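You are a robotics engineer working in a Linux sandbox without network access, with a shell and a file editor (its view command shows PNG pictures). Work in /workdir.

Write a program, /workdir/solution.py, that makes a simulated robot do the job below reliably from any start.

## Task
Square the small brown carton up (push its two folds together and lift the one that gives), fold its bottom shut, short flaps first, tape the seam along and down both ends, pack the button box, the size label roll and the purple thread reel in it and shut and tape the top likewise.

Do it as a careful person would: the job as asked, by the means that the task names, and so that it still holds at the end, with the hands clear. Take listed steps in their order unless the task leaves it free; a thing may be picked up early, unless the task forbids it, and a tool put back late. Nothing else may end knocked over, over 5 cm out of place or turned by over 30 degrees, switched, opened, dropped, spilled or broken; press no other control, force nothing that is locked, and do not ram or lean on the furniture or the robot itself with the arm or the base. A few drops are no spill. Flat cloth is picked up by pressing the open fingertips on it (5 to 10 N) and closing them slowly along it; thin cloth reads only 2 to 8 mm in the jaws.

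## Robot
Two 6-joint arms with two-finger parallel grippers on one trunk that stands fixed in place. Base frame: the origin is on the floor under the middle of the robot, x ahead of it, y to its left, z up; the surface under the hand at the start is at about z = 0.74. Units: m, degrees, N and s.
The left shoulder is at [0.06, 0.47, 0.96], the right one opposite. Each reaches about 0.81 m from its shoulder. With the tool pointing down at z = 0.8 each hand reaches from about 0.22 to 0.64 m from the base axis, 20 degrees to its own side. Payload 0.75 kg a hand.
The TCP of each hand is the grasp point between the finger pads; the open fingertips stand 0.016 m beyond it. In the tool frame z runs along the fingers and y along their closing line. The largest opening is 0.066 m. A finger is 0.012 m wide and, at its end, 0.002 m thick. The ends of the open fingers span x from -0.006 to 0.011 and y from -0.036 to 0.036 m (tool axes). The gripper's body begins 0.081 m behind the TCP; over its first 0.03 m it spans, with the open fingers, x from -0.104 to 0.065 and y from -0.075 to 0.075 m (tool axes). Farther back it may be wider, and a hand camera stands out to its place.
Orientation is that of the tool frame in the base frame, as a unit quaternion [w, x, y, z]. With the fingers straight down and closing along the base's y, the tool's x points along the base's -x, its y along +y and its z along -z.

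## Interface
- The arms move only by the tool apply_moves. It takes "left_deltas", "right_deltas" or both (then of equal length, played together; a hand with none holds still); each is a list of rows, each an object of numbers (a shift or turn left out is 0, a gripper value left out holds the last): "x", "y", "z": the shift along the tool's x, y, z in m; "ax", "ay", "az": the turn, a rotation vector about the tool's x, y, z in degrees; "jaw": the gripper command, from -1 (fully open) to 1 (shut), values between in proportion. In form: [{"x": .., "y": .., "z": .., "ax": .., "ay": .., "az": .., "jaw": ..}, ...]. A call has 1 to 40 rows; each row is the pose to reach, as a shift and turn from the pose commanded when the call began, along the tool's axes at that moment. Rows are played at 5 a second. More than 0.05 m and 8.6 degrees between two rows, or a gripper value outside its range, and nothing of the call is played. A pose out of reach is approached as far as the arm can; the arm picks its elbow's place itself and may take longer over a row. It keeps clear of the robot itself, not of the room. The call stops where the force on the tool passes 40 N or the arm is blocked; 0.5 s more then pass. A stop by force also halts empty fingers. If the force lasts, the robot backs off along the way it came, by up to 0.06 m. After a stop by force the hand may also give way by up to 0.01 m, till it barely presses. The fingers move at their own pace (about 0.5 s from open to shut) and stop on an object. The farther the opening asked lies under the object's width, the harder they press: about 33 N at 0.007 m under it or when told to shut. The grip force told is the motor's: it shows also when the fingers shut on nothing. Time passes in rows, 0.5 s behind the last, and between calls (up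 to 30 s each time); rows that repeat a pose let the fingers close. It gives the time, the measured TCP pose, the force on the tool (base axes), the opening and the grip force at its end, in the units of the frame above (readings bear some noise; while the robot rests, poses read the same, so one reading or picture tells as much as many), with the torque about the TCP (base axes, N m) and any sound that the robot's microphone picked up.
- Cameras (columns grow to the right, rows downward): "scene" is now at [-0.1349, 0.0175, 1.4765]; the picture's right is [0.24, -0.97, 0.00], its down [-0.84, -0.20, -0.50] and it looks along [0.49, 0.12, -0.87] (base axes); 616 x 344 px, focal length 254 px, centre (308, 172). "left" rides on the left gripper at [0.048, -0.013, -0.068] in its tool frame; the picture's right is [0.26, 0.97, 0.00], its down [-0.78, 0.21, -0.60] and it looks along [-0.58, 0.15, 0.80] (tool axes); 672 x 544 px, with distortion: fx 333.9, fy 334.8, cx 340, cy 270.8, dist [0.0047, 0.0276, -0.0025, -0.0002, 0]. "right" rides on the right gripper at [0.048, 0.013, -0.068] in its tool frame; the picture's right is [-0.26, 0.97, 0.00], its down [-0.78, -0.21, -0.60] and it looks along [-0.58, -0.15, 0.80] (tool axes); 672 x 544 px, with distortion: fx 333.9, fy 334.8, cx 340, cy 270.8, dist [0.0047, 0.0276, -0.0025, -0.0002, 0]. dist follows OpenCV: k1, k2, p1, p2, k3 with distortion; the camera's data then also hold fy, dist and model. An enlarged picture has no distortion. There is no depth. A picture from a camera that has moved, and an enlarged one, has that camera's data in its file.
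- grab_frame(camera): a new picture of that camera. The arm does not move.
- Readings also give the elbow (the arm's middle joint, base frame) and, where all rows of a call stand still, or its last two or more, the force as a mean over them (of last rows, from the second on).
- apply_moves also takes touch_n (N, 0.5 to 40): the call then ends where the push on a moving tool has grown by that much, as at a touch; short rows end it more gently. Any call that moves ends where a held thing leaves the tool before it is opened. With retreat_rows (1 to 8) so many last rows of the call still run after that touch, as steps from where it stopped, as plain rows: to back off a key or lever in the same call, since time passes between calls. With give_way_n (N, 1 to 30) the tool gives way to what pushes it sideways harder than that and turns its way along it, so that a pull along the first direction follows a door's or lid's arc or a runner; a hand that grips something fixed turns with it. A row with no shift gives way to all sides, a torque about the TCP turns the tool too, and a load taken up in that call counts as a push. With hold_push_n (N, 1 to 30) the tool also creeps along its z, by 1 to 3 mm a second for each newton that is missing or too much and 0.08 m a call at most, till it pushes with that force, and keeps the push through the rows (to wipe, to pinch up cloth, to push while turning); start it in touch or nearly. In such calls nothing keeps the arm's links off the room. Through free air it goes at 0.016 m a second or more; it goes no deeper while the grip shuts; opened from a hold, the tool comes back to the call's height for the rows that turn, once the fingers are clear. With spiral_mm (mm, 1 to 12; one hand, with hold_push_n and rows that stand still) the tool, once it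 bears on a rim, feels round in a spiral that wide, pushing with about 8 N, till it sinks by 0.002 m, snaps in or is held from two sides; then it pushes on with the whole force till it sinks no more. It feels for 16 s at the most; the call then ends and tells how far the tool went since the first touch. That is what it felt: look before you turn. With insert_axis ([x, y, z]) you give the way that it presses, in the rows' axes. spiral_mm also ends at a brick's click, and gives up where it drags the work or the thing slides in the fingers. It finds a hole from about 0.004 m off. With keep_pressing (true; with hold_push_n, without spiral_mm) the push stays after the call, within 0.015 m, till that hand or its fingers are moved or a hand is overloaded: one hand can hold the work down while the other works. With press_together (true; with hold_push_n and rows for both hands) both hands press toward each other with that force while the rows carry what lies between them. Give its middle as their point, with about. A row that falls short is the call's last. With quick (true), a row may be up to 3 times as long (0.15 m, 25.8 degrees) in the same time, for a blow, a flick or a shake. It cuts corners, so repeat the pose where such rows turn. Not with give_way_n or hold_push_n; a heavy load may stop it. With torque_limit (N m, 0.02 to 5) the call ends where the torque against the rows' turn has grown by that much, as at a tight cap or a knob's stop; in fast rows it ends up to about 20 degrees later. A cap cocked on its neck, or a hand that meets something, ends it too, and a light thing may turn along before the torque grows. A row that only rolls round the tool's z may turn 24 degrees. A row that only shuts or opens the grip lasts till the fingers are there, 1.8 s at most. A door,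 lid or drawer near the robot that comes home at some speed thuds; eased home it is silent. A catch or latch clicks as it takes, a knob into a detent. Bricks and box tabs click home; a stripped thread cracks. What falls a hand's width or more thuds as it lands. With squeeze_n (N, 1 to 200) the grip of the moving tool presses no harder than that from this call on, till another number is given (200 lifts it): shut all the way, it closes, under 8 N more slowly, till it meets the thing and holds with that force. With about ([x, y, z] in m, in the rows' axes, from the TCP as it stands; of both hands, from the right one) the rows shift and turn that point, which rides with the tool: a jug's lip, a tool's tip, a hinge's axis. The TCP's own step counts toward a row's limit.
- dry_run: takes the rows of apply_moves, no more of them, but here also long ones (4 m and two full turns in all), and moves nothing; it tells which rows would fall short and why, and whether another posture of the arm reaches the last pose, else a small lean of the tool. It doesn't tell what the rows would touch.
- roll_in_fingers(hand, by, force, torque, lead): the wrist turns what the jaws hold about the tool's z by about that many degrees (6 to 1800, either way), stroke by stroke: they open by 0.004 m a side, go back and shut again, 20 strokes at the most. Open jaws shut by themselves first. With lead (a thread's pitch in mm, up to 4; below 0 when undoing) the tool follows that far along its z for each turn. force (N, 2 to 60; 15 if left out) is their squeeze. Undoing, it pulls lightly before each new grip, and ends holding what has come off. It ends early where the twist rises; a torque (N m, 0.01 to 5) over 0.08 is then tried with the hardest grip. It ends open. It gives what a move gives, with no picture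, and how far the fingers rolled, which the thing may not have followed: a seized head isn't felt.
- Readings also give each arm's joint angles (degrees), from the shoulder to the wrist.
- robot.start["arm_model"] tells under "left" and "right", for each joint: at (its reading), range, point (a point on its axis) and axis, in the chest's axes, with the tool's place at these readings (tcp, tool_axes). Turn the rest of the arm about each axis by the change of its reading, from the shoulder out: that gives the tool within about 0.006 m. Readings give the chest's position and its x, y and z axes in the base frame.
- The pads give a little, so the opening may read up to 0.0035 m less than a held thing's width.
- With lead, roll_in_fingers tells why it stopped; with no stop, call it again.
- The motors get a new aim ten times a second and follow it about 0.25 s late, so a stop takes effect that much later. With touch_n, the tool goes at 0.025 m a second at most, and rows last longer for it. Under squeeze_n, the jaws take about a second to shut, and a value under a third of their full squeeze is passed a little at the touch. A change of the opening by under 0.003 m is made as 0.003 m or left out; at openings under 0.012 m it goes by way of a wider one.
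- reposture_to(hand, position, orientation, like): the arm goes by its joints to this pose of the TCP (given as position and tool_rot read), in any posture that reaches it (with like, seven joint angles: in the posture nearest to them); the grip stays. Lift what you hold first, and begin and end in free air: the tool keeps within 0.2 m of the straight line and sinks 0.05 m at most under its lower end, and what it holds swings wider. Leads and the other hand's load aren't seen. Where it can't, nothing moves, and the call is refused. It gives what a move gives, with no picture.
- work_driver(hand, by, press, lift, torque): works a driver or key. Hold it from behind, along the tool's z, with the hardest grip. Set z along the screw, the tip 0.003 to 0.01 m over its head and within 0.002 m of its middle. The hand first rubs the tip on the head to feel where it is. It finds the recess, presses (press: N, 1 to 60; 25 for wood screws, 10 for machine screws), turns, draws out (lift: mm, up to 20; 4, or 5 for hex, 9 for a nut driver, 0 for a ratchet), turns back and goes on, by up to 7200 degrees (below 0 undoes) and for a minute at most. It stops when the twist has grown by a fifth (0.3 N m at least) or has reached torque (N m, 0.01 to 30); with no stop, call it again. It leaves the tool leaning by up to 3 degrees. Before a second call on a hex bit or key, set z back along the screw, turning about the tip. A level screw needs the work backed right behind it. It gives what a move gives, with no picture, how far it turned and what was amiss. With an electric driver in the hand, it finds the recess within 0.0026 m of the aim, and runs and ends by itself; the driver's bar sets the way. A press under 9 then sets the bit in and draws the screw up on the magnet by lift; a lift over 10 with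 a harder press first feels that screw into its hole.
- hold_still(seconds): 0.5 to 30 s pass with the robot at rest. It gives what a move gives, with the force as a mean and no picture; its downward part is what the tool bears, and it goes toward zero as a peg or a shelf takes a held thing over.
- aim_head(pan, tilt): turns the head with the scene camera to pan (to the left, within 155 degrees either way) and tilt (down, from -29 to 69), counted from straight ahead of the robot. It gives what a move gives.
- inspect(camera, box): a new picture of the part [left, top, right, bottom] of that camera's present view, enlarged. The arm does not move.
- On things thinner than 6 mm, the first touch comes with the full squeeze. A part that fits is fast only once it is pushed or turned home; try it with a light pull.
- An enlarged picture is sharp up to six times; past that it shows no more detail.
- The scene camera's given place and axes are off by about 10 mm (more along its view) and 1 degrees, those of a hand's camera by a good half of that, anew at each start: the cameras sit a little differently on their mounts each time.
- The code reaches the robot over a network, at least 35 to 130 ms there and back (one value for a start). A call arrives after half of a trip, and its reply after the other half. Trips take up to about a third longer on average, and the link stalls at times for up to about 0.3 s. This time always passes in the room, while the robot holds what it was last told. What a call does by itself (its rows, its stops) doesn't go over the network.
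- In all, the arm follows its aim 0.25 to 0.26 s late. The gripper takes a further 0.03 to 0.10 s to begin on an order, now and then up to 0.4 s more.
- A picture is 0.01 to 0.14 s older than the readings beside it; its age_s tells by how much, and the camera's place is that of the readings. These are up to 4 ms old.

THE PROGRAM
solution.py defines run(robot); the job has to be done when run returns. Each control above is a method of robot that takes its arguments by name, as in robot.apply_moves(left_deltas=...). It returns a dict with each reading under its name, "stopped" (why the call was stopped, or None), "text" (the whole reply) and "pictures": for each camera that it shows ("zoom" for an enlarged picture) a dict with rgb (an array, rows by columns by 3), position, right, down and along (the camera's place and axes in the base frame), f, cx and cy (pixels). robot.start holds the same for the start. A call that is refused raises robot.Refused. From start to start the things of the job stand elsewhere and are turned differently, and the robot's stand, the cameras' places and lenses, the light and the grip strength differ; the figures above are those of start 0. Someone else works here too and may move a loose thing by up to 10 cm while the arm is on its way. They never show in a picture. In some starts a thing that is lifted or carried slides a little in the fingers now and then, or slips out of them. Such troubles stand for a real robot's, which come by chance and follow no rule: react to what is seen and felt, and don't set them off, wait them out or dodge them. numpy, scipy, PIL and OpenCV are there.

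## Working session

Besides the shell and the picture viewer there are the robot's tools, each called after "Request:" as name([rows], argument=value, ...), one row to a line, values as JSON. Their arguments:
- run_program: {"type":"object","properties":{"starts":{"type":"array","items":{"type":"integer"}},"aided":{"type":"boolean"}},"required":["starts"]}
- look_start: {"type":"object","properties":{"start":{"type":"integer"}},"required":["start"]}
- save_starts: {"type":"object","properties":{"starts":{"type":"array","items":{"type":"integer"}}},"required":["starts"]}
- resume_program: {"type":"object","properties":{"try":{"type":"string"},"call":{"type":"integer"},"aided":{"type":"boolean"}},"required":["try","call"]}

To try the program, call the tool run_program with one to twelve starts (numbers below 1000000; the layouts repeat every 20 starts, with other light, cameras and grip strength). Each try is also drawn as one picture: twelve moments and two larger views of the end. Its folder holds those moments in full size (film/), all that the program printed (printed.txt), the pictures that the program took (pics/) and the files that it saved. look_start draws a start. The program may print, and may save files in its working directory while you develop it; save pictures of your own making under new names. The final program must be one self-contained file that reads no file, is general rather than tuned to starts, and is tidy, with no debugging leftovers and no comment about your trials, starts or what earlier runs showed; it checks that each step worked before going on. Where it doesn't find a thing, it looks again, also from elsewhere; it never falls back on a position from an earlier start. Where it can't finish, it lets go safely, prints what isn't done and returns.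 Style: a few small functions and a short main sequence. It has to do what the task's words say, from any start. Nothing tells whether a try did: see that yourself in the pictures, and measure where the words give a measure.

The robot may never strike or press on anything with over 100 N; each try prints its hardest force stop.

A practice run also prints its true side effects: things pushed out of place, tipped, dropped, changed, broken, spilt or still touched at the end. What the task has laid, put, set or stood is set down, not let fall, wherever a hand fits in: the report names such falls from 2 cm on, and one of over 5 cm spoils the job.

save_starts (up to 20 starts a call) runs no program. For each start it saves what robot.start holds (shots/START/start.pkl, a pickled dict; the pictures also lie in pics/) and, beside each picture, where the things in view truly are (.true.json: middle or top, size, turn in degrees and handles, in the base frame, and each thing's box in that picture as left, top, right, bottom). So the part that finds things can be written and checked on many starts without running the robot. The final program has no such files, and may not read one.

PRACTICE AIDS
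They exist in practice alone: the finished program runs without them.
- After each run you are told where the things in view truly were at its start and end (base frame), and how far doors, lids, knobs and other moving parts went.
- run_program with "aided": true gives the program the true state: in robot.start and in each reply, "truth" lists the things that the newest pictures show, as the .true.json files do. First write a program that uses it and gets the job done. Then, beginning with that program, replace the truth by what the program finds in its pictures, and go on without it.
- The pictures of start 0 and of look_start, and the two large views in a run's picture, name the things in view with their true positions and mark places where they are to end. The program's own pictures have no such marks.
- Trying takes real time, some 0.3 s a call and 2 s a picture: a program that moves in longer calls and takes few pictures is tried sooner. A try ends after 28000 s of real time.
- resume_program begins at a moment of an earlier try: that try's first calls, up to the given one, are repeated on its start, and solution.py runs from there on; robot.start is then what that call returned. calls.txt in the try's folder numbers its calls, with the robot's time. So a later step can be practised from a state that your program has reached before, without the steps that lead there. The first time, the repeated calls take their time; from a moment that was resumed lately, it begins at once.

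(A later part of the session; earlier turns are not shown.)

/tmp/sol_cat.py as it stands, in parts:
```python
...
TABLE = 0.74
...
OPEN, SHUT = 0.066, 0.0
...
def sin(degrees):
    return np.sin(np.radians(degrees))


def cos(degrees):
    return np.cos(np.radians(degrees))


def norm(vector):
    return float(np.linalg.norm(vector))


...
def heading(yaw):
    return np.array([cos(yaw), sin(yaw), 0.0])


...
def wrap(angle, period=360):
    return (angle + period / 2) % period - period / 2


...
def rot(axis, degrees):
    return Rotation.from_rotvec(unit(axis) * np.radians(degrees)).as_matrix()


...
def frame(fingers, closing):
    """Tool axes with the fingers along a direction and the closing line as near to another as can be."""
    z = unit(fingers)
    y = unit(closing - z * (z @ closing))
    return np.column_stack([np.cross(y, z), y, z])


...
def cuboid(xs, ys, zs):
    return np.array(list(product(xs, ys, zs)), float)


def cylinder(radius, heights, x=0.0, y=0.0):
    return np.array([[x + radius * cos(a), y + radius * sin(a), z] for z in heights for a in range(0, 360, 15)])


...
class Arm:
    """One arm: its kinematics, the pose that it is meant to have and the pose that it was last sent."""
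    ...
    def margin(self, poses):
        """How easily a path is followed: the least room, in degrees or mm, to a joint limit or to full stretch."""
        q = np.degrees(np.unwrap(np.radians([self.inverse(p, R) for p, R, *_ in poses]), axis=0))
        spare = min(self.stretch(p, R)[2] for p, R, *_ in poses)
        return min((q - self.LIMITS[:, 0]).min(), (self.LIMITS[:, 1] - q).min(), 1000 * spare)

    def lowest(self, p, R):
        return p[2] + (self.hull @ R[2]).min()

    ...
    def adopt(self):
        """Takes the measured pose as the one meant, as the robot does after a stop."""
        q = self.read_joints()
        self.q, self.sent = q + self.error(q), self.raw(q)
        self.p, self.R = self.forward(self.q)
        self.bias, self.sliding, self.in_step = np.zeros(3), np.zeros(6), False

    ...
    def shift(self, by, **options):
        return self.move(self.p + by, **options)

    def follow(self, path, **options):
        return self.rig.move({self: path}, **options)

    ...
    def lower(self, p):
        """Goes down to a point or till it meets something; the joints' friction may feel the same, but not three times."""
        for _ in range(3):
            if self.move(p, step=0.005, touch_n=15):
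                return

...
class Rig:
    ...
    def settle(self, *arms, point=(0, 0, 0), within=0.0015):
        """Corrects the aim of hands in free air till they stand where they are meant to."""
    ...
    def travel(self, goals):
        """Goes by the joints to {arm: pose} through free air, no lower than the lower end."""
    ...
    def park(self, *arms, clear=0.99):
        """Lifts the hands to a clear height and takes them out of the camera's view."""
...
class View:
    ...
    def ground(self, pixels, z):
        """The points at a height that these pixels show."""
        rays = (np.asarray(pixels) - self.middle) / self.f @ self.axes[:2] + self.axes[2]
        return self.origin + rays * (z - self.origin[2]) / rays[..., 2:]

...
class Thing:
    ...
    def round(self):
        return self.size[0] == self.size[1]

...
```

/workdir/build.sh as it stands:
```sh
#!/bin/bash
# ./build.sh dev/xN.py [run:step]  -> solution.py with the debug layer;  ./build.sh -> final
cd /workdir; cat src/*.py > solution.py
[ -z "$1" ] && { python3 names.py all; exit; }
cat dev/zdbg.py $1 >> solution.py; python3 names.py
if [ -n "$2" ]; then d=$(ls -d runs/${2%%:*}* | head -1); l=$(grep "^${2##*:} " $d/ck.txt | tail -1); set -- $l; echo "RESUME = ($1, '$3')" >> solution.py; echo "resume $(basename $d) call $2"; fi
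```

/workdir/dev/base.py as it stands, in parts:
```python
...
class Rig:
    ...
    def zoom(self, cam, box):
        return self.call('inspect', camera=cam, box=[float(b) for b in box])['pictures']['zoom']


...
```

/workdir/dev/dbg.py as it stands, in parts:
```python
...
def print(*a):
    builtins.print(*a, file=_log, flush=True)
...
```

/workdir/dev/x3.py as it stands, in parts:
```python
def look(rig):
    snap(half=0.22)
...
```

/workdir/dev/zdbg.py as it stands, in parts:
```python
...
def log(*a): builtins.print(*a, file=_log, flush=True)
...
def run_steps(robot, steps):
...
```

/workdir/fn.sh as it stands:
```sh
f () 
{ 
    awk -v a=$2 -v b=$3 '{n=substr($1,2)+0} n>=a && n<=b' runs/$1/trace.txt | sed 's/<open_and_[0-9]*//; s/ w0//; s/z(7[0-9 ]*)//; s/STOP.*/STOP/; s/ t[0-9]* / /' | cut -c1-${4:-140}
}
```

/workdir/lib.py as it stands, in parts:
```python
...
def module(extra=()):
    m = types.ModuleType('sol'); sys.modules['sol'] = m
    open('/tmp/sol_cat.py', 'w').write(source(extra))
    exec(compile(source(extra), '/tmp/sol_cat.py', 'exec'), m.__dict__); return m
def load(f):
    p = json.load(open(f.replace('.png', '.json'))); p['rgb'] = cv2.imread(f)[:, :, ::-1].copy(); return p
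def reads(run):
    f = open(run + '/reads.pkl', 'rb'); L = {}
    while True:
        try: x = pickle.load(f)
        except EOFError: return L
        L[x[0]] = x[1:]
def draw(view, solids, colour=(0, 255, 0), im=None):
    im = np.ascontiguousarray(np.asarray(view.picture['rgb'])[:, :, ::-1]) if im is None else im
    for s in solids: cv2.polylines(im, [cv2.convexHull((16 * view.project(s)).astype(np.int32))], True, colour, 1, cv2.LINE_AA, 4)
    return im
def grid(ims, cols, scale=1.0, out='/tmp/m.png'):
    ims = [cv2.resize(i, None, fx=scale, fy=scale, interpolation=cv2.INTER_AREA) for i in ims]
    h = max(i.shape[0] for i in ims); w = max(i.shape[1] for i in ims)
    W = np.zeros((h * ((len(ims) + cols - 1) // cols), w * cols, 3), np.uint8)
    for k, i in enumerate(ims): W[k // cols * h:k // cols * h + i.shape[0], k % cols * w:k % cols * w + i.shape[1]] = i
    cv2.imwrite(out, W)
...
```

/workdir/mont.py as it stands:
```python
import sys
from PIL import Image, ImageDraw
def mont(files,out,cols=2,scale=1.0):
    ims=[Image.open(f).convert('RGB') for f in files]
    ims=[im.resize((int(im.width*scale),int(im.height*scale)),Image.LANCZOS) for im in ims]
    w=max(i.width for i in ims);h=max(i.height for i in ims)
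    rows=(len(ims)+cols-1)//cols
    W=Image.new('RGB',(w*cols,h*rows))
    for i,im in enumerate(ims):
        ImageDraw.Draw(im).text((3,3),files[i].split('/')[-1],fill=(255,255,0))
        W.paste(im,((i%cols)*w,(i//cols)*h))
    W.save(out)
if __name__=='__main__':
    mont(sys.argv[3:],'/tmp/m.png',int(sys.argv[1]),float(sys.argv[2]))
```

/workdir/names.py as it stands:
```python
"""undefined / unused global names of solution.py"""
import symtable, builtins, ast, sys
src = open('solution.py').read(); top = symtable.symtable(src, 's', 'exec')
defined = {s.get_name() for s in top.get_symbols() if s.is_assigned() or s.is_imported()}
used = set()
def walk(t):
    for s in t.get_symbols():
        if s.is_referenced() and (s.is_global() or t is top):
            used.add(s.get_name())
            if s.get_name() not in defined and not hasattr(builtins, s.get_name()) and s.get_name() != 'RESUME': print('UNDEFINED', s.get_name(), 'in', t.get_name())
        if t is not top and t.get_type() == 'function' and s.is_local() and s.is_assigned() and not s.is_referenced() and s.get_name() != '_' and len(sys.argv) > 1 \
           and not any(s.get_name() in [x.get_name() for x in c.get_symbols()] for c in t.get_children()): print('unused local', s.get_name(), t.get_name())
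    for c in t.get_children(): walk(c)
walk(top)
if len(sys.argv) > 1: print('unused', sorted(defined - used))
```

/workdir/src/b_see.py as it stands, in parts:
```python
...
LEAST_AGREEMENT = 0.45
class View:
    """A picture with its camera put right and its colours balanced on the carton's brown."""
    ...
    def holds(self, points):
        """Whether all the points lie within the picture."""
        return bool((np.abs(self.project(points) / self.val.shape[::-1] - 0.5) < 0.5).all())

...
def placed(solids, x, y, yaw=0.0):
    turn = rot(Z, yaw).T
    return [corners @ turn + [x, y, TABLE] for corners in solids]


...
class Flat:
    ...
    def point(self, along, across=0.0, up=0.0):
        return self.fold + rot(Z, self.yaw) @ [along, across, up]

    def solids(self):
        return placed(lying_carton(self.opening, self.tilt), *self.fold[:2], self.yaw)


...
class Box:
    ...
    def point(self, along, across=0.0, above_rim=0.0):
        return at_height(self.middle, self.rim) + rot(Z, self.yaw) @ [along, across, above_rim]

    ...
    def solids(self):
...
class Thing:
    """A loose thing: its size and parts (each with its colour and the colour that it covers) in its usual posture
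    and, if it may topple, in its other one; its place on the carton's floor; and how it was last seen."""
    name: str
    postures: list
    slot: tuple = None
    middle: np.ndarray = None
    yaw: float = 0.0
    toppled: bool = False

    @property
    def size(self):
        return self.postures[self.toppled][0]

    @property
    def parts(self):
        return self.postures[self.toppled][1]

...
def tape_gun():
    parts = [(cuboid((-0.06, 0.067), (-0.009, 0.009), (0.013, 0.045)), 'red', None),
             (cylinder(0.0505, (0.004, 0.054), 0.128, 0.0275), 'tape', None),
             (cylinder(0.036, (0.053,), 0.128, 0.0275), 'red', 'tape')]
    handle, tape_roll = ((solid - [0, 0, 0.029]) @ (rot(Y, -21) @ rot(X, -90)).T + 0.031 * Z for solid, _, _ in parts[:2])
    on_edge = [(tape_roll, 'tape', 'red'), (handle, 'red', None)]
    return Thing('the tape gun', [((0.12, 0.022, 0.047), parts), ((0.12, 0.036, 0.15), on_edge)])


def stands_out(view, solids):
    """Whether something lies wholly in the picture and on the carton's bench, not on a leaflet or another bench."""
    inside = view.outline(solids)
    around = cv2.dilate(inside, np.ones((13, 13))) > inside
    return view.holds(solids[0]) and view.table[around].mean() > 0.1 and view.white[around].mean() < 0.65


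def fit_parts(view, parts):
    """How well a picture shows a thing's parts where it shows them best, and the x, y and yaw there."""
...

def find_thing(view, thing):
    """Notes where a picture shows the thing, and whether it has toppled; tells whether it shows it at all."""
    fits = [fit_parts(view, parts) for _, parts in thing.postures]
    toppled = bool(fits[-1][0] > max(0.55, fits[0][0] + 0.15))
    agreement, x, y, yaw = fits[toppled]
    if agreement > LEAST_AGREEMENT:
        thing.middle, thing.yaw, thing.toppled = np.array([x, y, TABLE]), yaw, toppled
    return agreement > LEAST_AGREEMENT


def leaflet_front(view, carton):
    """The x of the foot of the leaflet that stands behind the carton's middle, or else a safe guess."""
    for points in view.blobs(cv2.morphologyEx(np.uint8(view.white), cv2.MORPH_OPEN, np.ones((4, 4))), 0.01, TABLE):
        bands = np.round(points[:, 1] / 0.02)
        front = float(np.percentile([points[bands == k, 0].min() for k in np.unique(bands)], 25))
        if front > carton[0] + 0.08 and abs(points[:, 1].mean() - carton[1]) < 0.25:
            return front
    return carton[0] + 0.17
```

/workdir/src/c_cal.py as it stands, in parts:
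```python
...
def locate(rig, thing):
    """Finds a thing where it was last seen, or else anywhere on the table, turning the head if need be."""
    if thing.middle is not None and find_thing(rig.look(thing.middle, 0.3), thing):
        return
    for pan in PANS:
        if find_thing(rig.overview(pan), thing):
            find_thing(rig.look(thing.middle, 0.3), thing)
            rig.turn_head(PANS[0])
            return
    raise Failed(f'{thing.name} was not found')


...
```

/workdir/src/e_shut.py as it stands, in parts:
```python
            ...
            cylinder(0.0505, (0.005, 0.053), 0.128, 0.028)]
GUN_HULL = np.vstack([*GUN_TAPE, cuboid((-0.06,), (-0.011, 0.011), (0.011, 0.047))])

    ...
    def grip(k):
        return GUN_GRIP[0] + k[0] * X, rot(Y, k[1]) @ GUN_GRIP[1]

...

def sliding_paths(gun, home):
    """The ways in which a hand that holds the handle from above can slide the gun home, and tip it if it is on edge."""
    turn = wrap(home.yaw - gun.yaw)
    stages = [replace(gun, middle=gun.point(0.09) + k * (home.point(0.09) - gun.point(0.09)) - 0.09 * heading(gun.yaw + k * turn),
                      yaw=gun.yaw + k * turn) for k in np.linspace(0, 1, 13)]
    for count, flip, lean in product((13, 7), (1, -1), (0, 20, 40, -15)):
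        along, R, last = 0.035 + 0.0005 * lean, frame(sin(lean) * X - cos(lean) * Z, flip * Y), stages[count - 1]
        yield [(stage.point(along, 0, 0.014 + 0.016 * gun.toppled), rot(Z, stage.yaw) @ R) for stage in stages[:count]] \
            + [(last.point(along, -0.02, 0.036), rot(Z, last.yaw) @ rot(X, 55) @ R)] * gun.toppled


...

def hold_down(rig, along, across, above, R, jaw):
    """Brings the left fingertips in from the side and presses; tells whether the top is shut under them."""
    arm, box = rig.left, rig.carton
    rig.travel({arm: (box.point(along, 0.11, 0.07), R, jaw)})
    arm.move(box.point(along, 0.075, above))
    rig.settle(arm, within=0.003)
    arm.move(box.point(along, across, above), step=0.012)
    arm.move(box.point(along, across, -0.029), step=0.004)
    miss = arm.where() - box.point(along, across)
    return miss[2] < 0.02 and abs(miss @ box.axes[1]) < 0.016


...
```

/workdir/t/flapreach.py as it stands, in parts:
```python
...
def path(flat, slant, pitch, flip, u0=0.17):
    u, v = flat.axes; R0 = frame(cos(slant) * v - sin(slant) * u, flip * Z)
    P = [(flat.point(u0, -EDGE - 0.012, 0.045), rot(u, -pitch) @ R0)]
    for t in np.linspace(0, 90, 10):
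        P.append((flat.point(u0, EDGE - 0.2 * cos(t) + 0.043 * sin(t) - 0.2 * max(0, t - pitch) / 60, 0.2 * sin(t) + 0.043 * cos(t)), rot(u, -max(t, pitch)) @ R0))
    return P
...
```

```bash
cd /workdir && . ./fn.sh; f 099_start113 303 316 150; f 099_start133 634 646 150; python3 - <<'E'
import sys; sys.path.insert(0,'/workdir')
from lib import *
for run,a,b in (('099_start113',309,320),('099_start133',636,650)):
    R=reads('runs/'+run)
    for n in range(a,b):
        g=[t for t in R[n][0].get('truth') or [] if t['name']=='red tape gun']
        if g: print(run,n,{k:v for k,v in g[0].items() if k in ('centre','yaw','tilt','handles','foot_top_z')})
E
python3 mont.py 2 1 $(ls runs/099_start113/pics/*zoom.png | tail -4 | head -2) $(ls runs/099_start133/pics/*zoom.png | tail -4 | head -2)
```

```text
#303 take_gun1329<tape1491 |R (382 -586 792) e(-2 1 -3) F(-4 2 5) w66
#304 settle338<take_gun1330 |R (385 -587 797) e(0 -1 1) F(-2 0 -7) w66
#305 look396<has_moved855
#306 take_gun1331<tape1491 |R (384 -588 750) e(0 -2 -1) F(-2 0 4) w66
#307 grip255<take260 |R (384 -587 749) e(0 0 -2) F(-3 1 4) w22
#308 take_gun1336<tape1491 |R (381 -584 822) e(-4 2 -4) F(6 -4 -11) w22
#309 travel350<take_gun1337 |R (450 -583 951) e(-4 1 -10) F(1 0 -10) w22 ROLLER est(259 -138 55) true(262 -147 59)
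#310 travel350<take_gun1337 |R (446 -562 1059) e(-3 1 -11) F(2 -1 -9) w22 ROLLER est(226 -238 -1) true(229 -240 8)
#311 travel350<take_gun1337 |R (418 -556 1113) e(-3 0 -11) F(0 -2 -9) w22 ROLLER est(302 -327 37) true(299 -325 46)
#312 see_grip1316<take_gun1338 |R (391 -355 1042) e(-1 0 -6) F(0 0 3) STOP
#313 grip255<withdraw368 |R (390 -355 1043) e(-1 0 0) F(2 0 -1) w66
#314 park355<withdraw370 |R (390 -355 1043) e(-1 0 1) F(1 -1 -2) w66
#315 travel350<park356 |R (269 -537 1062) e(-1 3 2) F(0 0 -5) w66
#316 park360<withdraw370
#634 roll1414<tape_near1454 |R (220 -42 922) e(-10 12 4) F(-8 4 2) w22 ROLLER est(-111 19 -47) true(-113 -1 -50) HEARD snap, rip
#634 ROLLER at(-74 18 -47) cmd(-56 -48)
#635 roll1414<tape_near1456 |R (208 -46 1058) e(7 3 -2) F(-1 2 -9) w22 ROLLER est(-183 0 59) true(-192 -13 56) HEARD snap
#635 ROLLER at(-146 1 59) cmd(-150 60)
#636 let_up1407<tape_seam1469 |L (401 -182 858) e(-1 -1 -10) F(-1 2 -5)
#637 let_up1408<tape_seam1469 |L (454 -103 902) e(5 1 -6) F(-1 2 -5)
#638 park355<tape_seam1470 |L (454 -103 903) e(5 1 -5) F(2 -1 -5)
#639 travel350<park356 |L (269 361 1062) e(-1 1 2) F(5 -3 4)
#640 see_grip1316<put_gun_b1342 |R (399 -358 1054) e(7 6 6) F(3 0 1) STOP
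#641 grip255<withdraw368 |R (397 -358 1056) e(-1 0 2) F(0 1 -1) w66
#642 park355<withdraw370 |R (397 -357 1056) e(-1 1 2) F(0 1 -1) w66
#643 travel350<park356 |R (269 -537 1063) e(-1 3 3) F(1 -1 -4) w66
#644 park360<withdraw370
#645 look396<see_box879
#646 look396<tape_show1477
099_start113 309 {'centre': [0.431, -0.551, 0.942], 'yaw': 71.0, 'tilt': 66, 'foot_top_z': [0.847, 1.037], 'handles': [[0.409, -0.638, 0.974]]}
099_start113 310 {'centre': [0.432, -0.576, 1.026], 'yaw': 77.0, 'tilt': 103, 'foot_top_z': [0.858, 1.193], 'handles': [[0.417, -0.595, 1.118]]}
099_start113 311 {'centre': [0.426, -0.589, 1.097], 'yaw': -28.0, 'tilt': 91, 'foot_top_z': [0.931, 1.263], 'handles': [[0.378, -0.563, 1.175]]}
099_start113 312 {'centre': [0.433, -0.514, 0.77], 'yaw': 135.0, 'tilt': 177, 'foot_top_z': [0.733, 0.806], 'handles': [[0.486, -0.592, 0.765]]}
099_start113 313 {'centre': [0.432, -0.517, 0.767], 'yaw': 137.0, 'tilt': 176, 'foot_top_z': [0.727, 0.808], 'handles': [[0.488, -0.594, 0.761]]}
099_start113 314 {'centre': [0.432, -0.517, 0.767], 'yaw': 137.0, 'tilt': 176, 'foot_top_z': [0.727, 0.808], 'handles': [[0.488, -0.594, 0.761]]}
099_start113 315 {'centre': [0.432, -0.517, 0.767], 'yaw': 137.0, 'tilt': 176, 'foot_top_z': [0.727, 0.808], 'handles': [[0.488, -0.594, 0.761]]}
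099_start113 316 {'centre': [0.432, -0.517, 0.767], 'yaw': 137.0, 'tilt': 176, 'foot_top_z': [0.727, 0.808], 'handles': [[0.488, -0.594, 0.761]]}
099_start113 317 {'centre': [0.432, -0.517, 0.767], 'yaw': 137.0, 'tilt': 176, 'foot_top_z': [0.727, 0.808], 'handles': [[0.488, -0.594, 0.761]]}
099_start113 318 {'centre': [0.432, -0.517, 0.767], 'yaw': 137.0, 'tilt': 176, 'foot_top_z': [0.727, 0.808], 'handles': [[0.488, -0.594, 0.761]]}
099_start113 319 {'centre': [0.432, -0.517, 0.767], 'yaw': 137.0, 'tilt': 176, 'foot_top_z': [0.727, 0.808], 'handles': [[0.488, -0.594, 0.761]]}
099_start133 636 {'centre': [0.215, -0.079, 1.046], 'yaw': -46.0, 'tilt': 84, 'foot_top_z': [0.878, 1.214], 'handles': [[0.175, -0.044, 1.125]]}
099_start133 637 {'centre': [0.215, -0.078, 1.047], 'yaw': -46.0, 'tilt': 84, 'foot_top_z': [0.879, 1.215], 'handles': [[0.175, -0.044, 1.126]]}
099_start133 638 {'centre': [0.215, -0.078, 1.047], 'yaw': -46.0, 'tilt': 84, 'foot_top_z': [0.879, 1.215], 'handles': [[0.175, -0.044, 1.126]]}
099_start133 639 {'centre': [0.215, -0.078, 1.048], 'yaw': -45.0, 'tilt': 84, 'foot_top_z': [0.88, 1.216], 'handles': [[0.175, -0.044, 1.127]]}
099_start133 640 {'centre': [0.454, -0.566, 0.767], 'yaw': 141.0, 'tilt': 176, 'foot_top_z': [0.727, 0.808], 'handles': [[0.516, -0.638, 0.761]]}
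099_start133 641 {'centre': [0.454, -0.566, 0.767], 'yaw': 141.0, 'tilt': 176, 'foot_top_z': [0.727, 0.808], 'handles': [[0.516, -0.638, 0.761]]}
099_start133 642 {'centre': [0.454, -0.566, 0.767], 'yaw': 141.0, 'tilt': 176, 'foot_top_z': [0.727, 0.808], 'handles': [[0.516, -0.638, 0.761]]}
099_start133 643 {'centre': [0.454, -0.566, 0.767], 'yaw': 141.0, 'tilt': 176, 'foot_top_z': [0.727, 0.808], 'handles': [[0.516, -0.638, 0.761]]}
099_start133 644 {'centre': [0.454, -0.566, 0.767], 'yaw': 141.0, 'tilt': 176, 'foot_top_z': [0.727, 0.808], 'handles': [[0.516, -0.638, 0.761]]}
099_start133 645 {'centre': [0.454, -0.566, 0.767], 'yaw': 141.0, 'tilt': 176, 'foot_top_z': [0.727, 0.808], 'handles': [[0.516, -0.638, 0.761]]}
099_start133 646 {'centre': [0.454, -0.566, 0.767], 'yaw': 141.0, 'tilt': 176, 'foot_top_z': [0.727, 0.808], 'handles': [[0.516, -0.638, 0.761]]}
099_start133 647 {'centre': [0.454, -0.566, 0.767], 'yaw': 141.0, 'tilt': 176, 'foot_top_z': [0.727, 0.808], 'handles': [[0.516, -0.638, 0.761]]}
099_start133 648 {'centre': [0.454, -0.566, 0.767], 'yaw': 141.0, 'tilt': 176, 'foot_top_z': [0.727, 0.808], 'handles': [[0.516, -0.638, 0.761]]}
099_start133 649 {'centre': [0.454, -0.566, 0.767], 'yaw': 141.0, 'tilt': 176, 'foot_top_z': [0.727, 0.808], 'handles': [[0.516, -0.638, 0.761]]}
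```

View /tmp/m.png

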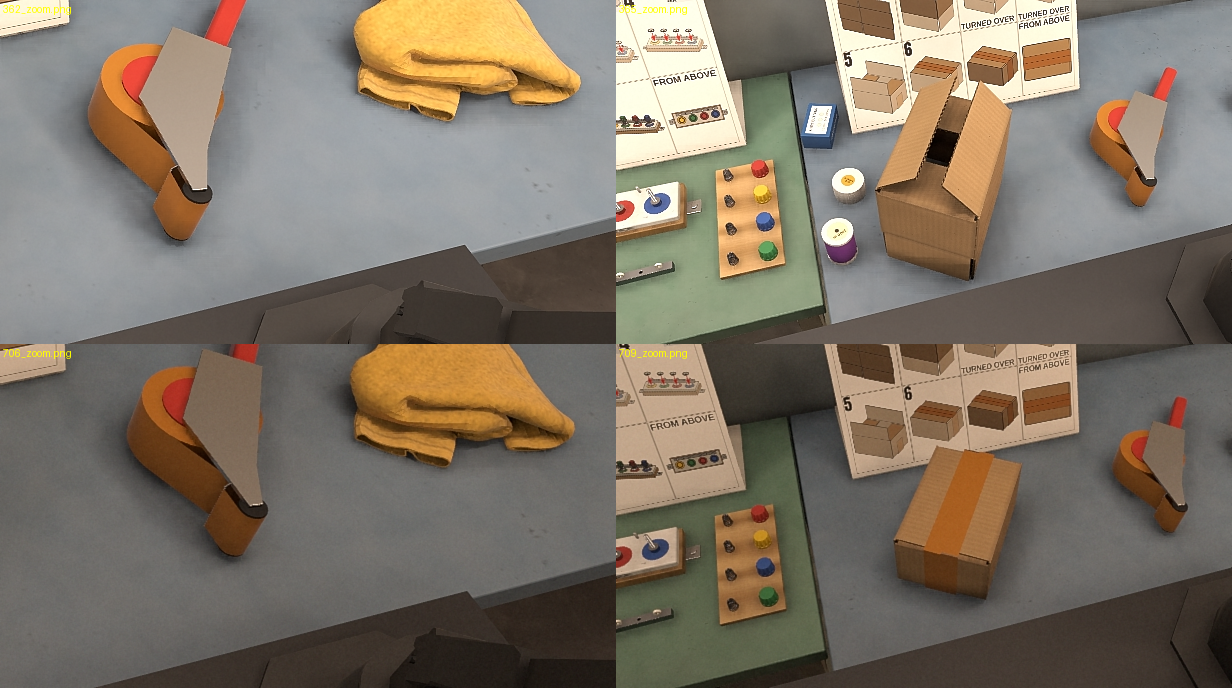

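```bash
cd /workdir && python3 - <<'E'
p='src/b_see.py'; s=open(p).read()
s=s.replace('''    """A loose thing: its size and parts (each with its colour and the colour that it covers) in its usual posture
    and, if it may topple, in its other one; its place on the carton's floor; and how it was last seen."""''','''    """A loose thing: its size and parts (each with its colour and the colour that it covers) in its usual posture
    and in those that it may fall into; its place on the carton's floor; and how it was last seen."""''')
s=s.replace("    toppled: bool = False\n","    posture: int = 0\n").replace("self.postures[self.toppled]","self.postures[self.posture]")
s=s.replace('''    return Thing('the tape gun', [((0.12, 0.022, 0.047), parts), ((0.12, 0.036, 0.15), on_edge)])
''','''    plate_up = [(cuboid((-0.06, 0.035), (-0.009, 0.009), (0.006, 0.038)), 'red', None),
                (cylinder(0.0125, (0.005, 0.045), 0.2345, 0.031), 'tape', None),
                (cuboid((0.105, 0.165), (-0.075, -0.062), (0.008, 0.056)), 'tape', None)]
    return Thing('the tape gun', [((0.12, 0.022, 0.047), parts), ((0.12, 0.036, 0.15), on_edge), ((0.12, 0.022, 0.06), plate_up)])
''')
old=s[s.index("def find_thing"):s.index("def leaflet_front")]
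s=s.replace(old,'''def find_thing(view, thing):
    """Notes where and in which posture a picture shows the thing; tells whether it shows it at all."""
    fits = [fit_parts(view, parts) for _, parts in thing.postures]
    posture = int(np.argmax([max(0.55, fits[0][0] + 0.15)] + [fit[0] for fit in fits[1:]]))
    agreement, x, y, yaw = fits[posture]
    if agreement > LEAST_AGREEMENT:
        thing.middle, thing.yaw, thing.posture = np.array([x, y, TABLE]), yaw, posture
    return agreement > LEAST_AGREEMENT


''')
open(p,'w').write(s)
E
cat > t/flip.py <<'E'
import sys; sys.path.insert(0,'/workdir')
from lib import *
import os
m=module(); ims=[]
for pre,a in (('099_start113',316),('099_start133',646),('094_start24',None),('099_start112',40)):
    run='/workdir/runs/'+pre; R=reads(run); T=open(run+'/trace.txt').read().split('\n')
    looks=[int(l.split()[0][1:]) for l in T if ' look' in l]
    files=sorted(glob.glob(run+'/pics/*_zoom.png'), key=lambda f:int(os.path.basename(f).split('_')[0]))[-len(looks):]
    L=[(n,f) for n,f in zip(looks,files) if n>a][:3] if a else list(zip(looks,files))[-4:-1]
    for k,(n,f) in enumerate(L):
        r=R[n]; view=m.View(load(f), r[3], r[4]); g=m.tape_gun()
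        fits=[m.fit_parts(view,p) for _,p in g.postures]; t=r[1]['red tape gun']
        print(pre,n,' | '.join('%.2f (%d %d) %d'%(q[0],q[1]*1000,q[2]*1000,q[3]) for q in fits),'true',t['handles'][0],t['yaw'])
        if k!=1 and len(ims)<4: ims.append(draw(view,m.placed([s for s,_,_ in g.postures[2][1]],*fits[2][1:])))
grid(ims,2)
E
python3 t/flip.py
```

```text
099_start113 317 0.00 (491 -443) 47 | 0.20 (479 -470) 161 | 0.00 (483 -501) -37 true [0.488, -0.594, 0.761] 137.0
099_start113 320 0.20 (503 -583) 117 | 0.17 (480 -466) 163 | 0.62 (505 -598) 136 true [0.488, -0.594, 0.761] 137.0
099_start113 323 0.00 (542 -525) 149 | 0.14 (490 -472) 164 | 0.51 (503 -598) 137 true [0.488, -0.594, 0.761] 137.0
099_start133 647 0.00 (0 0) 0 | 0.13 (499 -505) 169 | 0.00 (498 -551) -39 true [0.516, -0.638, 0.761] 141.0
099_start133 650 0.20 (530 -626) 122 | 0.13 (501 -508) 168 | 0.57 (528 -637) 141 true [0.516, -0.638, 0.761] 141.0
099_start133 653 0.20 (529 -628) 122 | 0.12 (503 -509) 169 | 0.60 (531 -641) 141 true [0.516, -0.638, 0.761] 141.0
094_start24 578 0.00 (0 0) 0 | 0.00 (0 0) 0 | 0.00 (0 0) 0 true [0.58, -0.491, 0.772] 150.0
094_start24 581 0.00 (738 159) 373 | 0.70 (593 -483) 153 | 0.00 (637 -503) -15 true [0.58, -0.491, 0.772] 150.0
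094_start24 584 0.00 (611 -493) 149 | 0.75 (591 -485) 151 | 0.00 (640 -521) 319 true [0.58, -0.491, 0.772] 150.0
099_start112 41 0.90 (381 -583) 4 | 0.61 (373 -583) 25 | 0.00 (587 -595) 164 true [0.371, -0.583, 0.769] 5.0
099_start112 42 0.00 (0 0) 0 | 0.39 (354 -587) 52 | 0.00 (411 -581) 12 true [0.371, -0.583, 0.769] 5.0
099_start112 43 0.92 (381 -584) 5 | 0.06 (359 -606) 308 | 0.00 (547 -551) 49 true [0.371, -0.583, 0.769] 5.0
```

View /tmp/m.png

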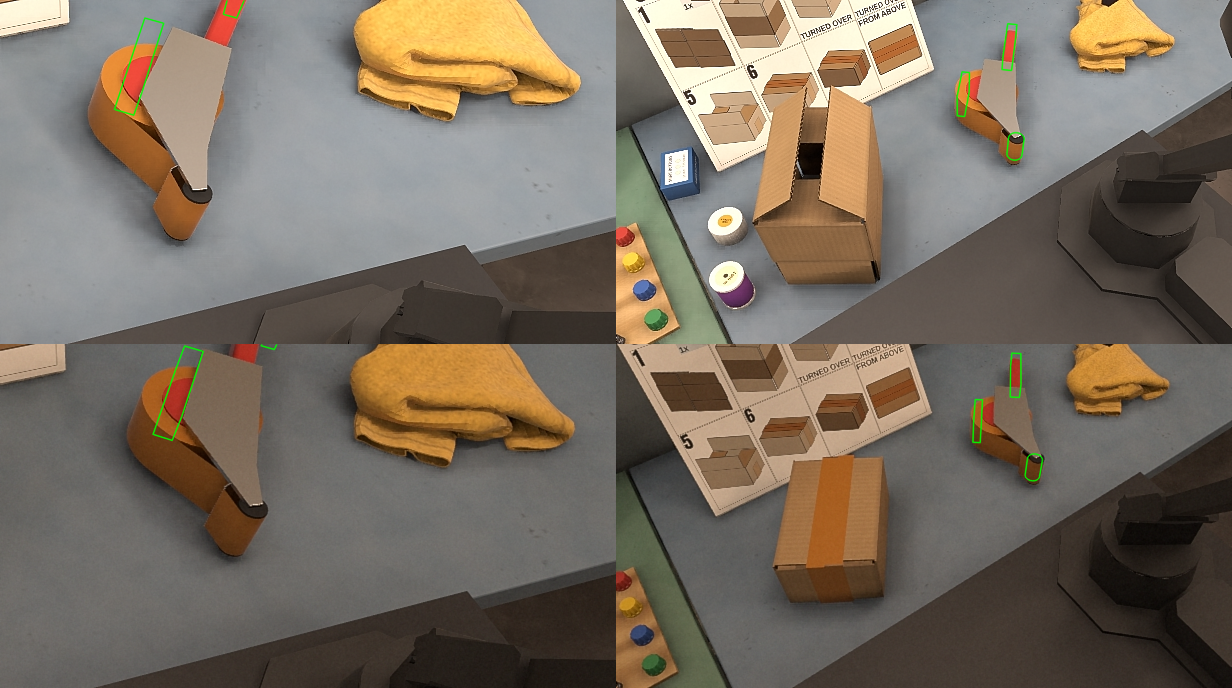

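```bash
cd /workdir && python3 - <<'E'
p='src/b_see.py'; s=open(p).read()
s=s.replace("cuboid((-0.06, 0.035), (-0.009, 0.009), (0.006, 0.038))","cuboid((-0.06, 0.01), (-0.009, 0.009), (0.008, 0.038))")
s=s.replace("cylinder(0.0125, (0.005, 0.045), 0.2345, 0.031)","cylinder(0.0115, (0.003, 0.025), 0.2345, 0.031)")
s=s.replace("return view.holds(solids[0]) and","return view.holds(np.vstack(solids)) and")
open(p,'w').write(s)
p='src/c_cal.py'; s=open(p).read()
s=s.replace('''    if thing.middle is not None and find_thing(rig.look(thing.middle, 0.3), thing):
        return
''','''    last = thing.middle
    if last is not None and find_thing(rig.look(last, 0.3), thing):
        if norm(thing.middle - last) > 0.04:
            find_thing(rig.look(thing.middle, 0.3), thing)
        return
''')
open(p,'w').write(s)
p='src/e_shut.py'; s=open(p).read()
old=s[s.index("def sliding_paths"):s.index("def hold_down")]
new='''def handle_grasps(gun):
    """Poses on the handle from above, in the frame of the gun's place on the table."""
    along, up = ((0.035, 0.014), (0.035, 0.03), (0.015, 0.01))[gun.posture]
    return [(np.array([along + 0.0005 * lean, 0, up]), frame(sin(lean) * X - cos(lean) * Z, flip * Y))
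            for flip, lean in product((1, -1), (0, 20, 40, -15))]


def sliding_paths(gun, home):
    """The ways to slide the gun home, or at least half way."""
    turn = wrap(home.yaw - gun.yaw)
    stages = [replace(gun, middle=gun.point(0.09) + k * (home.point(0.09) - gun.point(0.09)) - 0.09 * heading(gun.yaw + k * turn),
                      yaw=gun.yaw + k * turn) for k in np.linspace(0, 1, 13)]
    return [[(stage.point(*p), rot(Z, stage.yaw) @ R) for stage in stages[:count]] for p, R in handle_grasps(gun) for count in (13, 7)]


def righting_paths(gun):
    """The ways to roll the gun a quarter turn: from its wrong side on to its edge, or from there on to its right side."""
    stages = [(0, 0, 0), (-0.02, 0.006, 55)] if gun.posture == ON_EDGE else [(0, 0, 0), (0.01, 0.055, 45), (0.04, 0.085, 88)]
    return [[(gun.point(*p + [0, aside, up]), rot(Z, gun.yaw) @ rot(X, roll) @ R) for aside, up, roll in stages] for p, R in handle_grasps(gun)]


def tidy_gun(rig):
    """Finds the gun; if it has fallen, slides it back to where it was first found and rolls it on to its right side."""
    arm, gun, home = rig.right, rig.gun, rig.gun_home
    for _ in range(8):
        locate(rig, gun)
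        astray = home and max(norm(gun.point(0.09) - home.point(0.09)) / 0.025, abs(wrap(gun.yaw - home.yaw)) / 12) > 1 + gun.posture
        if not astray and not gun.posture:
            return
        path = max(sliding_paths(gun, home) if astray else righting_paths(gun), key=lambda way: min(5, arm.margin(way)) + len(way) / 3)
        rig.travel({arm: (path[0][0] + 0.09 * Z, path[0][1], OPEN)})
        rig.settle(arm)
        arm.lower(path[0][0])
        arm.grip(SHUT)
        arm.follow([(p + 0.004 * Z, R) for p, R in path] + path[-1:], step=0.012, turn=4)
        arm.grip(OPEN)
        arm.shift(-0.06 * arm.R[:, 2], step=0.012)
        rig.park(arm)


'''
s=s.replace(old,new)
s=s.replace("GUN_HULL = np.vstack(","ON_EDGE = 1\nGUN_HULL = np.vstack(")
open(p,'w').write(s)
E
python3 t/flip.py | cut -c1-110; cat > /tmp/q.py <<'E'
import sys; sys.path.insert(0,'/workdir')
from lib import *
m=module(); R=reads('runs/099_start113'); rig=types.SimpleNamespace(last=R[1][0]); arm=m.Arm(rig,'right')
for x,y,yaw in ((.328,-.599,11),(.381,-.584,5),(.44,-.49,10),(.386,-.446,-6),(.36,-.498,-8),(.38,-.345,8),(.453,-.485,-5),(.42,-.55,-10),(.44,-.39,10)):
    for post in (2,1):
        g=m.replace(m.tape_gun(),middle=np.array([x,y,m.TABLE]),yaw=yaw,posture=post)
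        P=m.righting_paths(g); print(x,y,post,[int(arm.margin(p)) for p in P],[int(1000*(min(arm.lowest(*q) for q in p[1:])-.74)) for p in P],end=' ')
    print()
E
python3 /tmp/q.py; cat dev/x3.py
```

```text
099_start113 317 0.00 (0 0) 0 | 0.20 (479 -470) 161 | 0.00 (458 -489) 254 true [0.488, -0.594, 0.761] 137.0
099_start113 320 0.20 (503 -583) 117 | 0.17 (480 -466) 163 | 0.80 (500 -593) 137 true [0.488, -0.594, 0.761] 1
099_start113 323 0.00 (542 -525) 149 | 0.14 (490 -472) 164 | 0.73 (496 -592) 137 true [0.488, -0.594, 0.761] 1
099_start133 647 0.00 (0 0) 0 | 0.13 (499 -505) 169 | 0.00 (462 -522) 143 true [0.516, -0.638, 0.761] 141.0
099_start133 650 0.20 (530 -626) 122 | 0.13 (501 -508) 168 | 0.72 (531 -639) 141 true [0.516, -0.638, 0.761] 1
099_start133 653 0.20 (529 -628) 122 | 0.12 (503 -509) 169 | 0.73 (524 -635) 141 true [0.516, -0.638, 0.761] 1
094_start24 578 0.00 (0 0) 0 | 0.00 (0 0) 0 | 0.00 (0 0) 0 true [0.58, -0.491, 0.772] 150.0
094_start24 581 0.00 (738 159) 373 | 0.70 (593 -483) 153 | 0.00 (613 -463) 66 true [0.58, -0.491, 0.772] 150.0
094_start24 584 0.00 (611 -493) 149 | 0.75 (591 -485) 151 | 0.00 (619 -462) 52 true [0.58, -0.491, 0.772] 150.
099_start112 41 0.90 (381 -583) 4 | 0.61 (373 -583) 25 | 0.00 (543 -539) 74 true [0.371, -0.583, 0.769] 5.0
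099_start112 42 0.00 (0 0) 0 | 0.00 (0 0) 0 | 0.00 (0 0) 0 true [0.371, -0.583, 0.769] 5.0
099_start112 43 0.92 (381 -584) 5 | 0.06 (359 -606) 308 | 0.00 (517 -556) 144 true [0.371, -0.583, 0.769] 5.0
0.328 -0.599 2 [12, 7, 7, 5, 12, 7, 27, 5] [23, 22, 22, 23, 23, 22, 22, 23] 0.328 -0.599 1 [28, 10, 17, 25, 28, 10, 23, 17] [6, 5, 4, 5, 6, 5, 4, 5] 
0.381 -0.584 2 [13, 5, 10, 5, 13, 5, 21, 5] [23, 22, 22, 23, 23, 22, 22, 23] 0.381 -0.584 1 [33, 9, 17, 23, 17, 9, 17, 11] [6, 5, 4, 5, 6, 5, 4, 5] 
0.44 -0.49 2 [17, 4, 8, 7, 7, 4, 15, 4] [23, 22, 22, 23, 23, 22, 22, 23] 0.44 -0.49 1 [38, 10, 10, 24, 6, 10, 10, 4] [6, 5, 4, 5, 6, 5, 4, 5] 
0.386 -0.446 2 [26, -1, -90, 24, -76, -87, -72, -71] [23, 22, 22, 23, 23, 22, 22, 23] 0.386 -0.446 1 [32, 3, -77, 44, -65, -85, -74, -55] [6, 5, 4, 5, 6, 5, 4, 5] 
0.36 -0.498 2 [23, -5, -89, 22, -77, -87, -84, -73] [23, 22, 22, 23, 23, 22, 22, 23] 0.36 -0.498 1 [29, 0, -85, 42, -67, -85, -85, -59] [6, 5, 4, 5, 6, 5, 4, 5] 
0.38 -0.345 2 [28, 1, -91, 25, -75, -86, -66, -69] [23, 22, 22, 23, 23, 22, 22, 23] 0.38 -0.345 1 [33, 6, -78, 45, -63, -84, -69, -53] [6, 5, 4, 5, 6, 5, 4, 5] 
0.453 -0.485 2 [26, 4, -104, 16, -64, -73, -77, -59] [23, 22, 22, 23, 23, 22, 22, 23] 0.453 -0.485 1 [39, 10, -92, 34, -55, -72, -83, -47] [6, 5, 4, 5, 6, 5, 4, 5] 
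0.42 -0.55 2 [24, 1, -2, 15, -2, 1, 0, -3] [23, 22, 22, 23, 23, 22, 22, 23] 0.42 -0.55 1 [36, 7, 0, 33, -2, 0, 1, -3] [6, 5, 4, 5, 6, 5, 4, 5] 
0.44 -0.39 2 [26, 4, -103, 16, -64, -74, -78, -60] [23, 22, 22, 23, 23, 22, 22, 23] 0.44 -0.39 1 [39, 9, -92, 34, -55, -72, -84, -48] [6, 5, 4, 5, 6, 5, 4, 5] 
def look(rig):
    snap(half=0.22)
TEST = [s for _, s in STEPS] + [look]
def run(robot): run_steps(robot, TEST[:RESUME[0] + 1])
```

```bash
cd /workdir && cat > dev/x5.py <<'E'
def fresh(rig):
    old = rig.gun_home or rig.gun
    rig.gun = replace(tape_gun(), middle=old.middle, yaw=old.yaw); rig.gun_home = replace(rig.gun)
    rig.left.adopt(); rig.right.adopt()
    tidy_gun(rig)
    log('posture', rig.gun.posture)
def run(robot): run_steps(robot, [None] * RESUME[0] + [fresh] + [tape] * (RESUME[0] == 8))
E
./build.sh dev/x5.py 099_start113:8 | tail -2
```

```text
resume 099_start113 call 271
```

Request:
resume_program(try="099_start113", call=316, aided=true)

```text
start 113: the program ran to its end; ended at 782 s after 29 calls; force stops 0; side effects: none; picture: runs/100_start113/film.png
truly, at the start (base frame, m): small brown carton middle [0.361, -0.241, 0.742], turned -73.0 degrees; button box middle [0.572, 0.003, 0.756], turned -18.0 degrees; small brown carton inside top [0.321, -0.253, 0.808], turned -73.0 degrees; size label roll middle [0.294, -0.04, 0.755], turned -21.0 degrees; purple thread reel middle [0.391, -0.043, 0.769], turned -178.0 degrees; green thumb knob middle [0.349, 0.11, 0.757], turned -90.0 degrees; blue thumb knob middle [0.401, 0.11, 0.757], turned -90.0 degrees; small brown carton back wall middle [0.4, -0.365, 0.75], turned to 178.0 degrees (shut 90.0, open 0.0); tension spring middle [0.349, 0.16, 0.757], turned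 -90.0 degrees; small brown carton left wall middle [0.353, -0.212, 0.748], turned to 2.0 degrees (shut 90.0, open 0.0); small brown carton back top flap middle [0.478, -0.341, 0.75], turned to 0.0 degrees (shut 90.0, open 0.0); small brown carton back bottom flap middle [0.322, -0.389, 0.75], turned to 0.0 degrees (shut 90.0, open 0.0); yellow thumb knob middle [0.453, 0.11, 0.757], turned -90.0 degrees; small brown carton left bottom flap middle [0.279, -0.235, 0.748], turned to 0.0 degrees (shut 90.0, open 0.0); small brown carton left top flap middle [0.427, -0.189, 0.748], turned to 0.0 degrees (shut 90.0, open 0.0); spring peg board middle [0.427, 0.135, 0.747], turned -90.0 degrees
truly, at the end (base frame, m): small brown carton middle [0.313, -0.214, 0.854], turned -31.0 degrees; button box middle [0.572, 0.003, 0.756], turned -18.0 degrees; small brown carton inside top [0.348, -0.157, 0.896], turned -31.0 degrees; size label roll middle [0.434, -0.023, 0.755], turned 50.0 degrees; purple thread reel middle [0.328, 0.006, 0.769], turned 115.0 degrees; eyelet bar middle [0.362, 0.34, 0.75], turned -88.0 degrees; red tape gun middle [0.413, -0.594, 0.767], turned 13.0 degrees; small brown carton front bottom flap middle [0.325, -0.194, 0.925], turned to 45.4 degrees (shut 90.0, open 0.0); tension spring middle [0.349, 0.16, 0.757], turned -90.0 degrees; tension spring middle [0.401, 0.16, 0.757], turned -90.0 degrees; disc peg board middle [0.427, 0.545, 0.753], turned -90.0 degrees; green thumb knob middle [0.349, 0.11, 0.757], turned -90.0 degrees; small brown carton right bottom flap middle [0.406, -0.191, 0.899], turned to 89.2 degrees (shut 90.0, open 0.0); tension spring middle [0.453, 0.16, 0.757], turned -90.0 degrees; blue thumb knob middle [0.401,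 0.11, 0.757], turned -90.0 degrees; spring peg board middle [0.427, 0.135, 0.747], turned -90.0 degrees
truly, parts that move: small brown carton back wall turns from 90 (shut) to 0 (open) degrees: 178 at the start, 46.2 to 178 on the way, 93 at the end; small brown carton left wall turns from 90 (shut) to 0 (open) degrees: 2 at the start, 2 to 133.8 on the way, 87 at the end; small brown carton back top flap turns from 90 (shut) to 0 (open) degrees: 0 at the start, -1.5 to 6.4 on the way, 1.9 at the end; small brown carton back bottom flap turns from 90 (shut) to 0 (open) degrees: 0 at the start, -1.4 to 90.4 on the way, 53.1 at the end; small brown carton left bottom flap turns from 90 (shut) to 0 (open) degrees: 0 at the start, -0.5 to 144.1 on the way, 88.4 at the end; small brown carton left top flap turns from 90 (shut) to 0 (open) degrees: 0 at the start, 0 to 0 on the way, 0 at the end; small brown carton front bottom flap turns from 90 (shut) to 0 (open) degrees: 0 at the start, -0.8 to 90.4 on the way, 45.4 at the end; small brown carton front top flap turns from 90 (shut) to 0 (open) degrees: 0 at the start, -2.1 to 4.1 on the way, 1 at the end
```

```bash
cd /workdir && cat runs/100_start113/log.txt | cut -c1-150; python3 mont.py 3 0.66 $(ls runs/100_start113/pics/*zoom.png | tail -5 )
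```

```text
== 8 fresh #271 t=737
    the tape gun (497 -590) 138 err (9 4)
FAILED Failed('the tape gun was not found') locate:856 < g:1773 < tidy_gun:1385 < fresh:1834 < run_steps:1765
     true (313 -214 854) yaw -31.0 tilt 90 z [0.806, 0.902];babof=53.1 batf=1.9 baw=93.0 fbof=45.4 ftf=1.0 lbof=88.4 lw=87.0 rbof=89.2 rw=87.0
```

View /tmp/m.png

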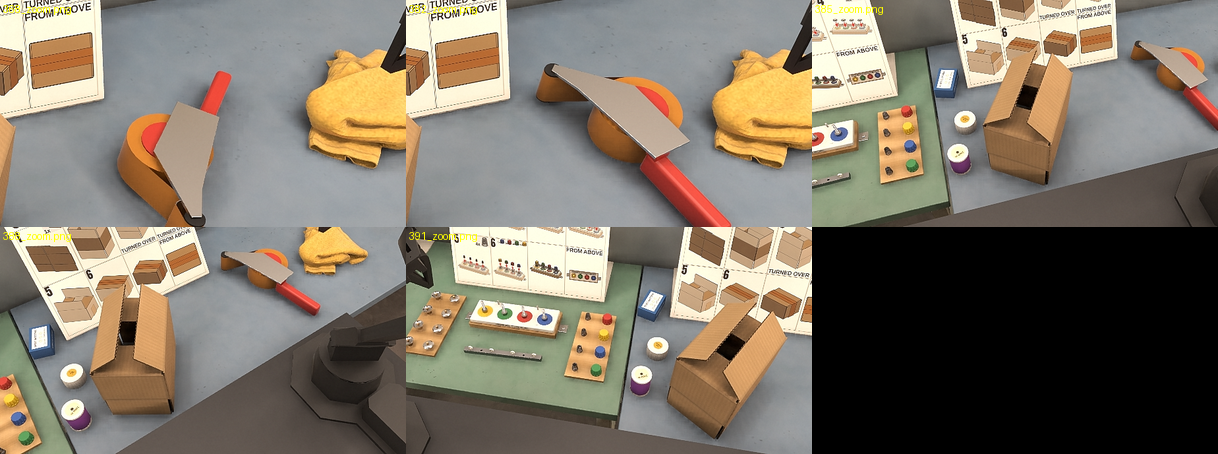

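```bash
cd /workdir && cat > /tmp/q.py <<'E'
import sys; sys.path.insert(0,'/workdir')
from lib import *
m=module(); run='runs/100_start113'; R=reads(run); r=R[max(R)-1]
f=sorted(glob.glob(run+'/pics/*zoom.png'))[-4]
T=open(run+'/trace.txt').read().split('\n'); n=[int(l.split()[0][1:]) for l in T if ' look' in l][-4]; r=R[n]
view=m.View(load(f),r[3],r[4]); t=r[1]['red tape gun']; print(t['handles'],t['yaw'],t['foot_top_z'])
px=(np.array([(655,158),(689,142),(625,88),(556,65),(551,70),(596,108)])-[406,0])/0.66
P=(view.ground(px,0.801)-np.array(t['handles'][0])-[0.011,0.003,0])@m.rot(m.Z,t['yaw']); print(P.round(3))
c=px.mean(0).astype(int); print(view.rgb[c[1],c[0]],view.sat[c[1],c[0]],view.hue[c[1],c[0]])
E
python3 /tmp/q.py
```

```text
[[0.318, -0.598, 0.761]] 13.0 [0.727, 0.808]
[[ 0.047  0.026  0.04 ]
 [ 0.047 -0.03   0.04 ]
 [ 0.158 -0.024  0.04 ]
 [ 0.235  0.028  0.04 ]
 [ 0.231  0.04   0.04 ]
 [ 0.147  0.034  0.04 ]]
[152.2489 145.2305 136.0836] 0.10617718 33.94998
```

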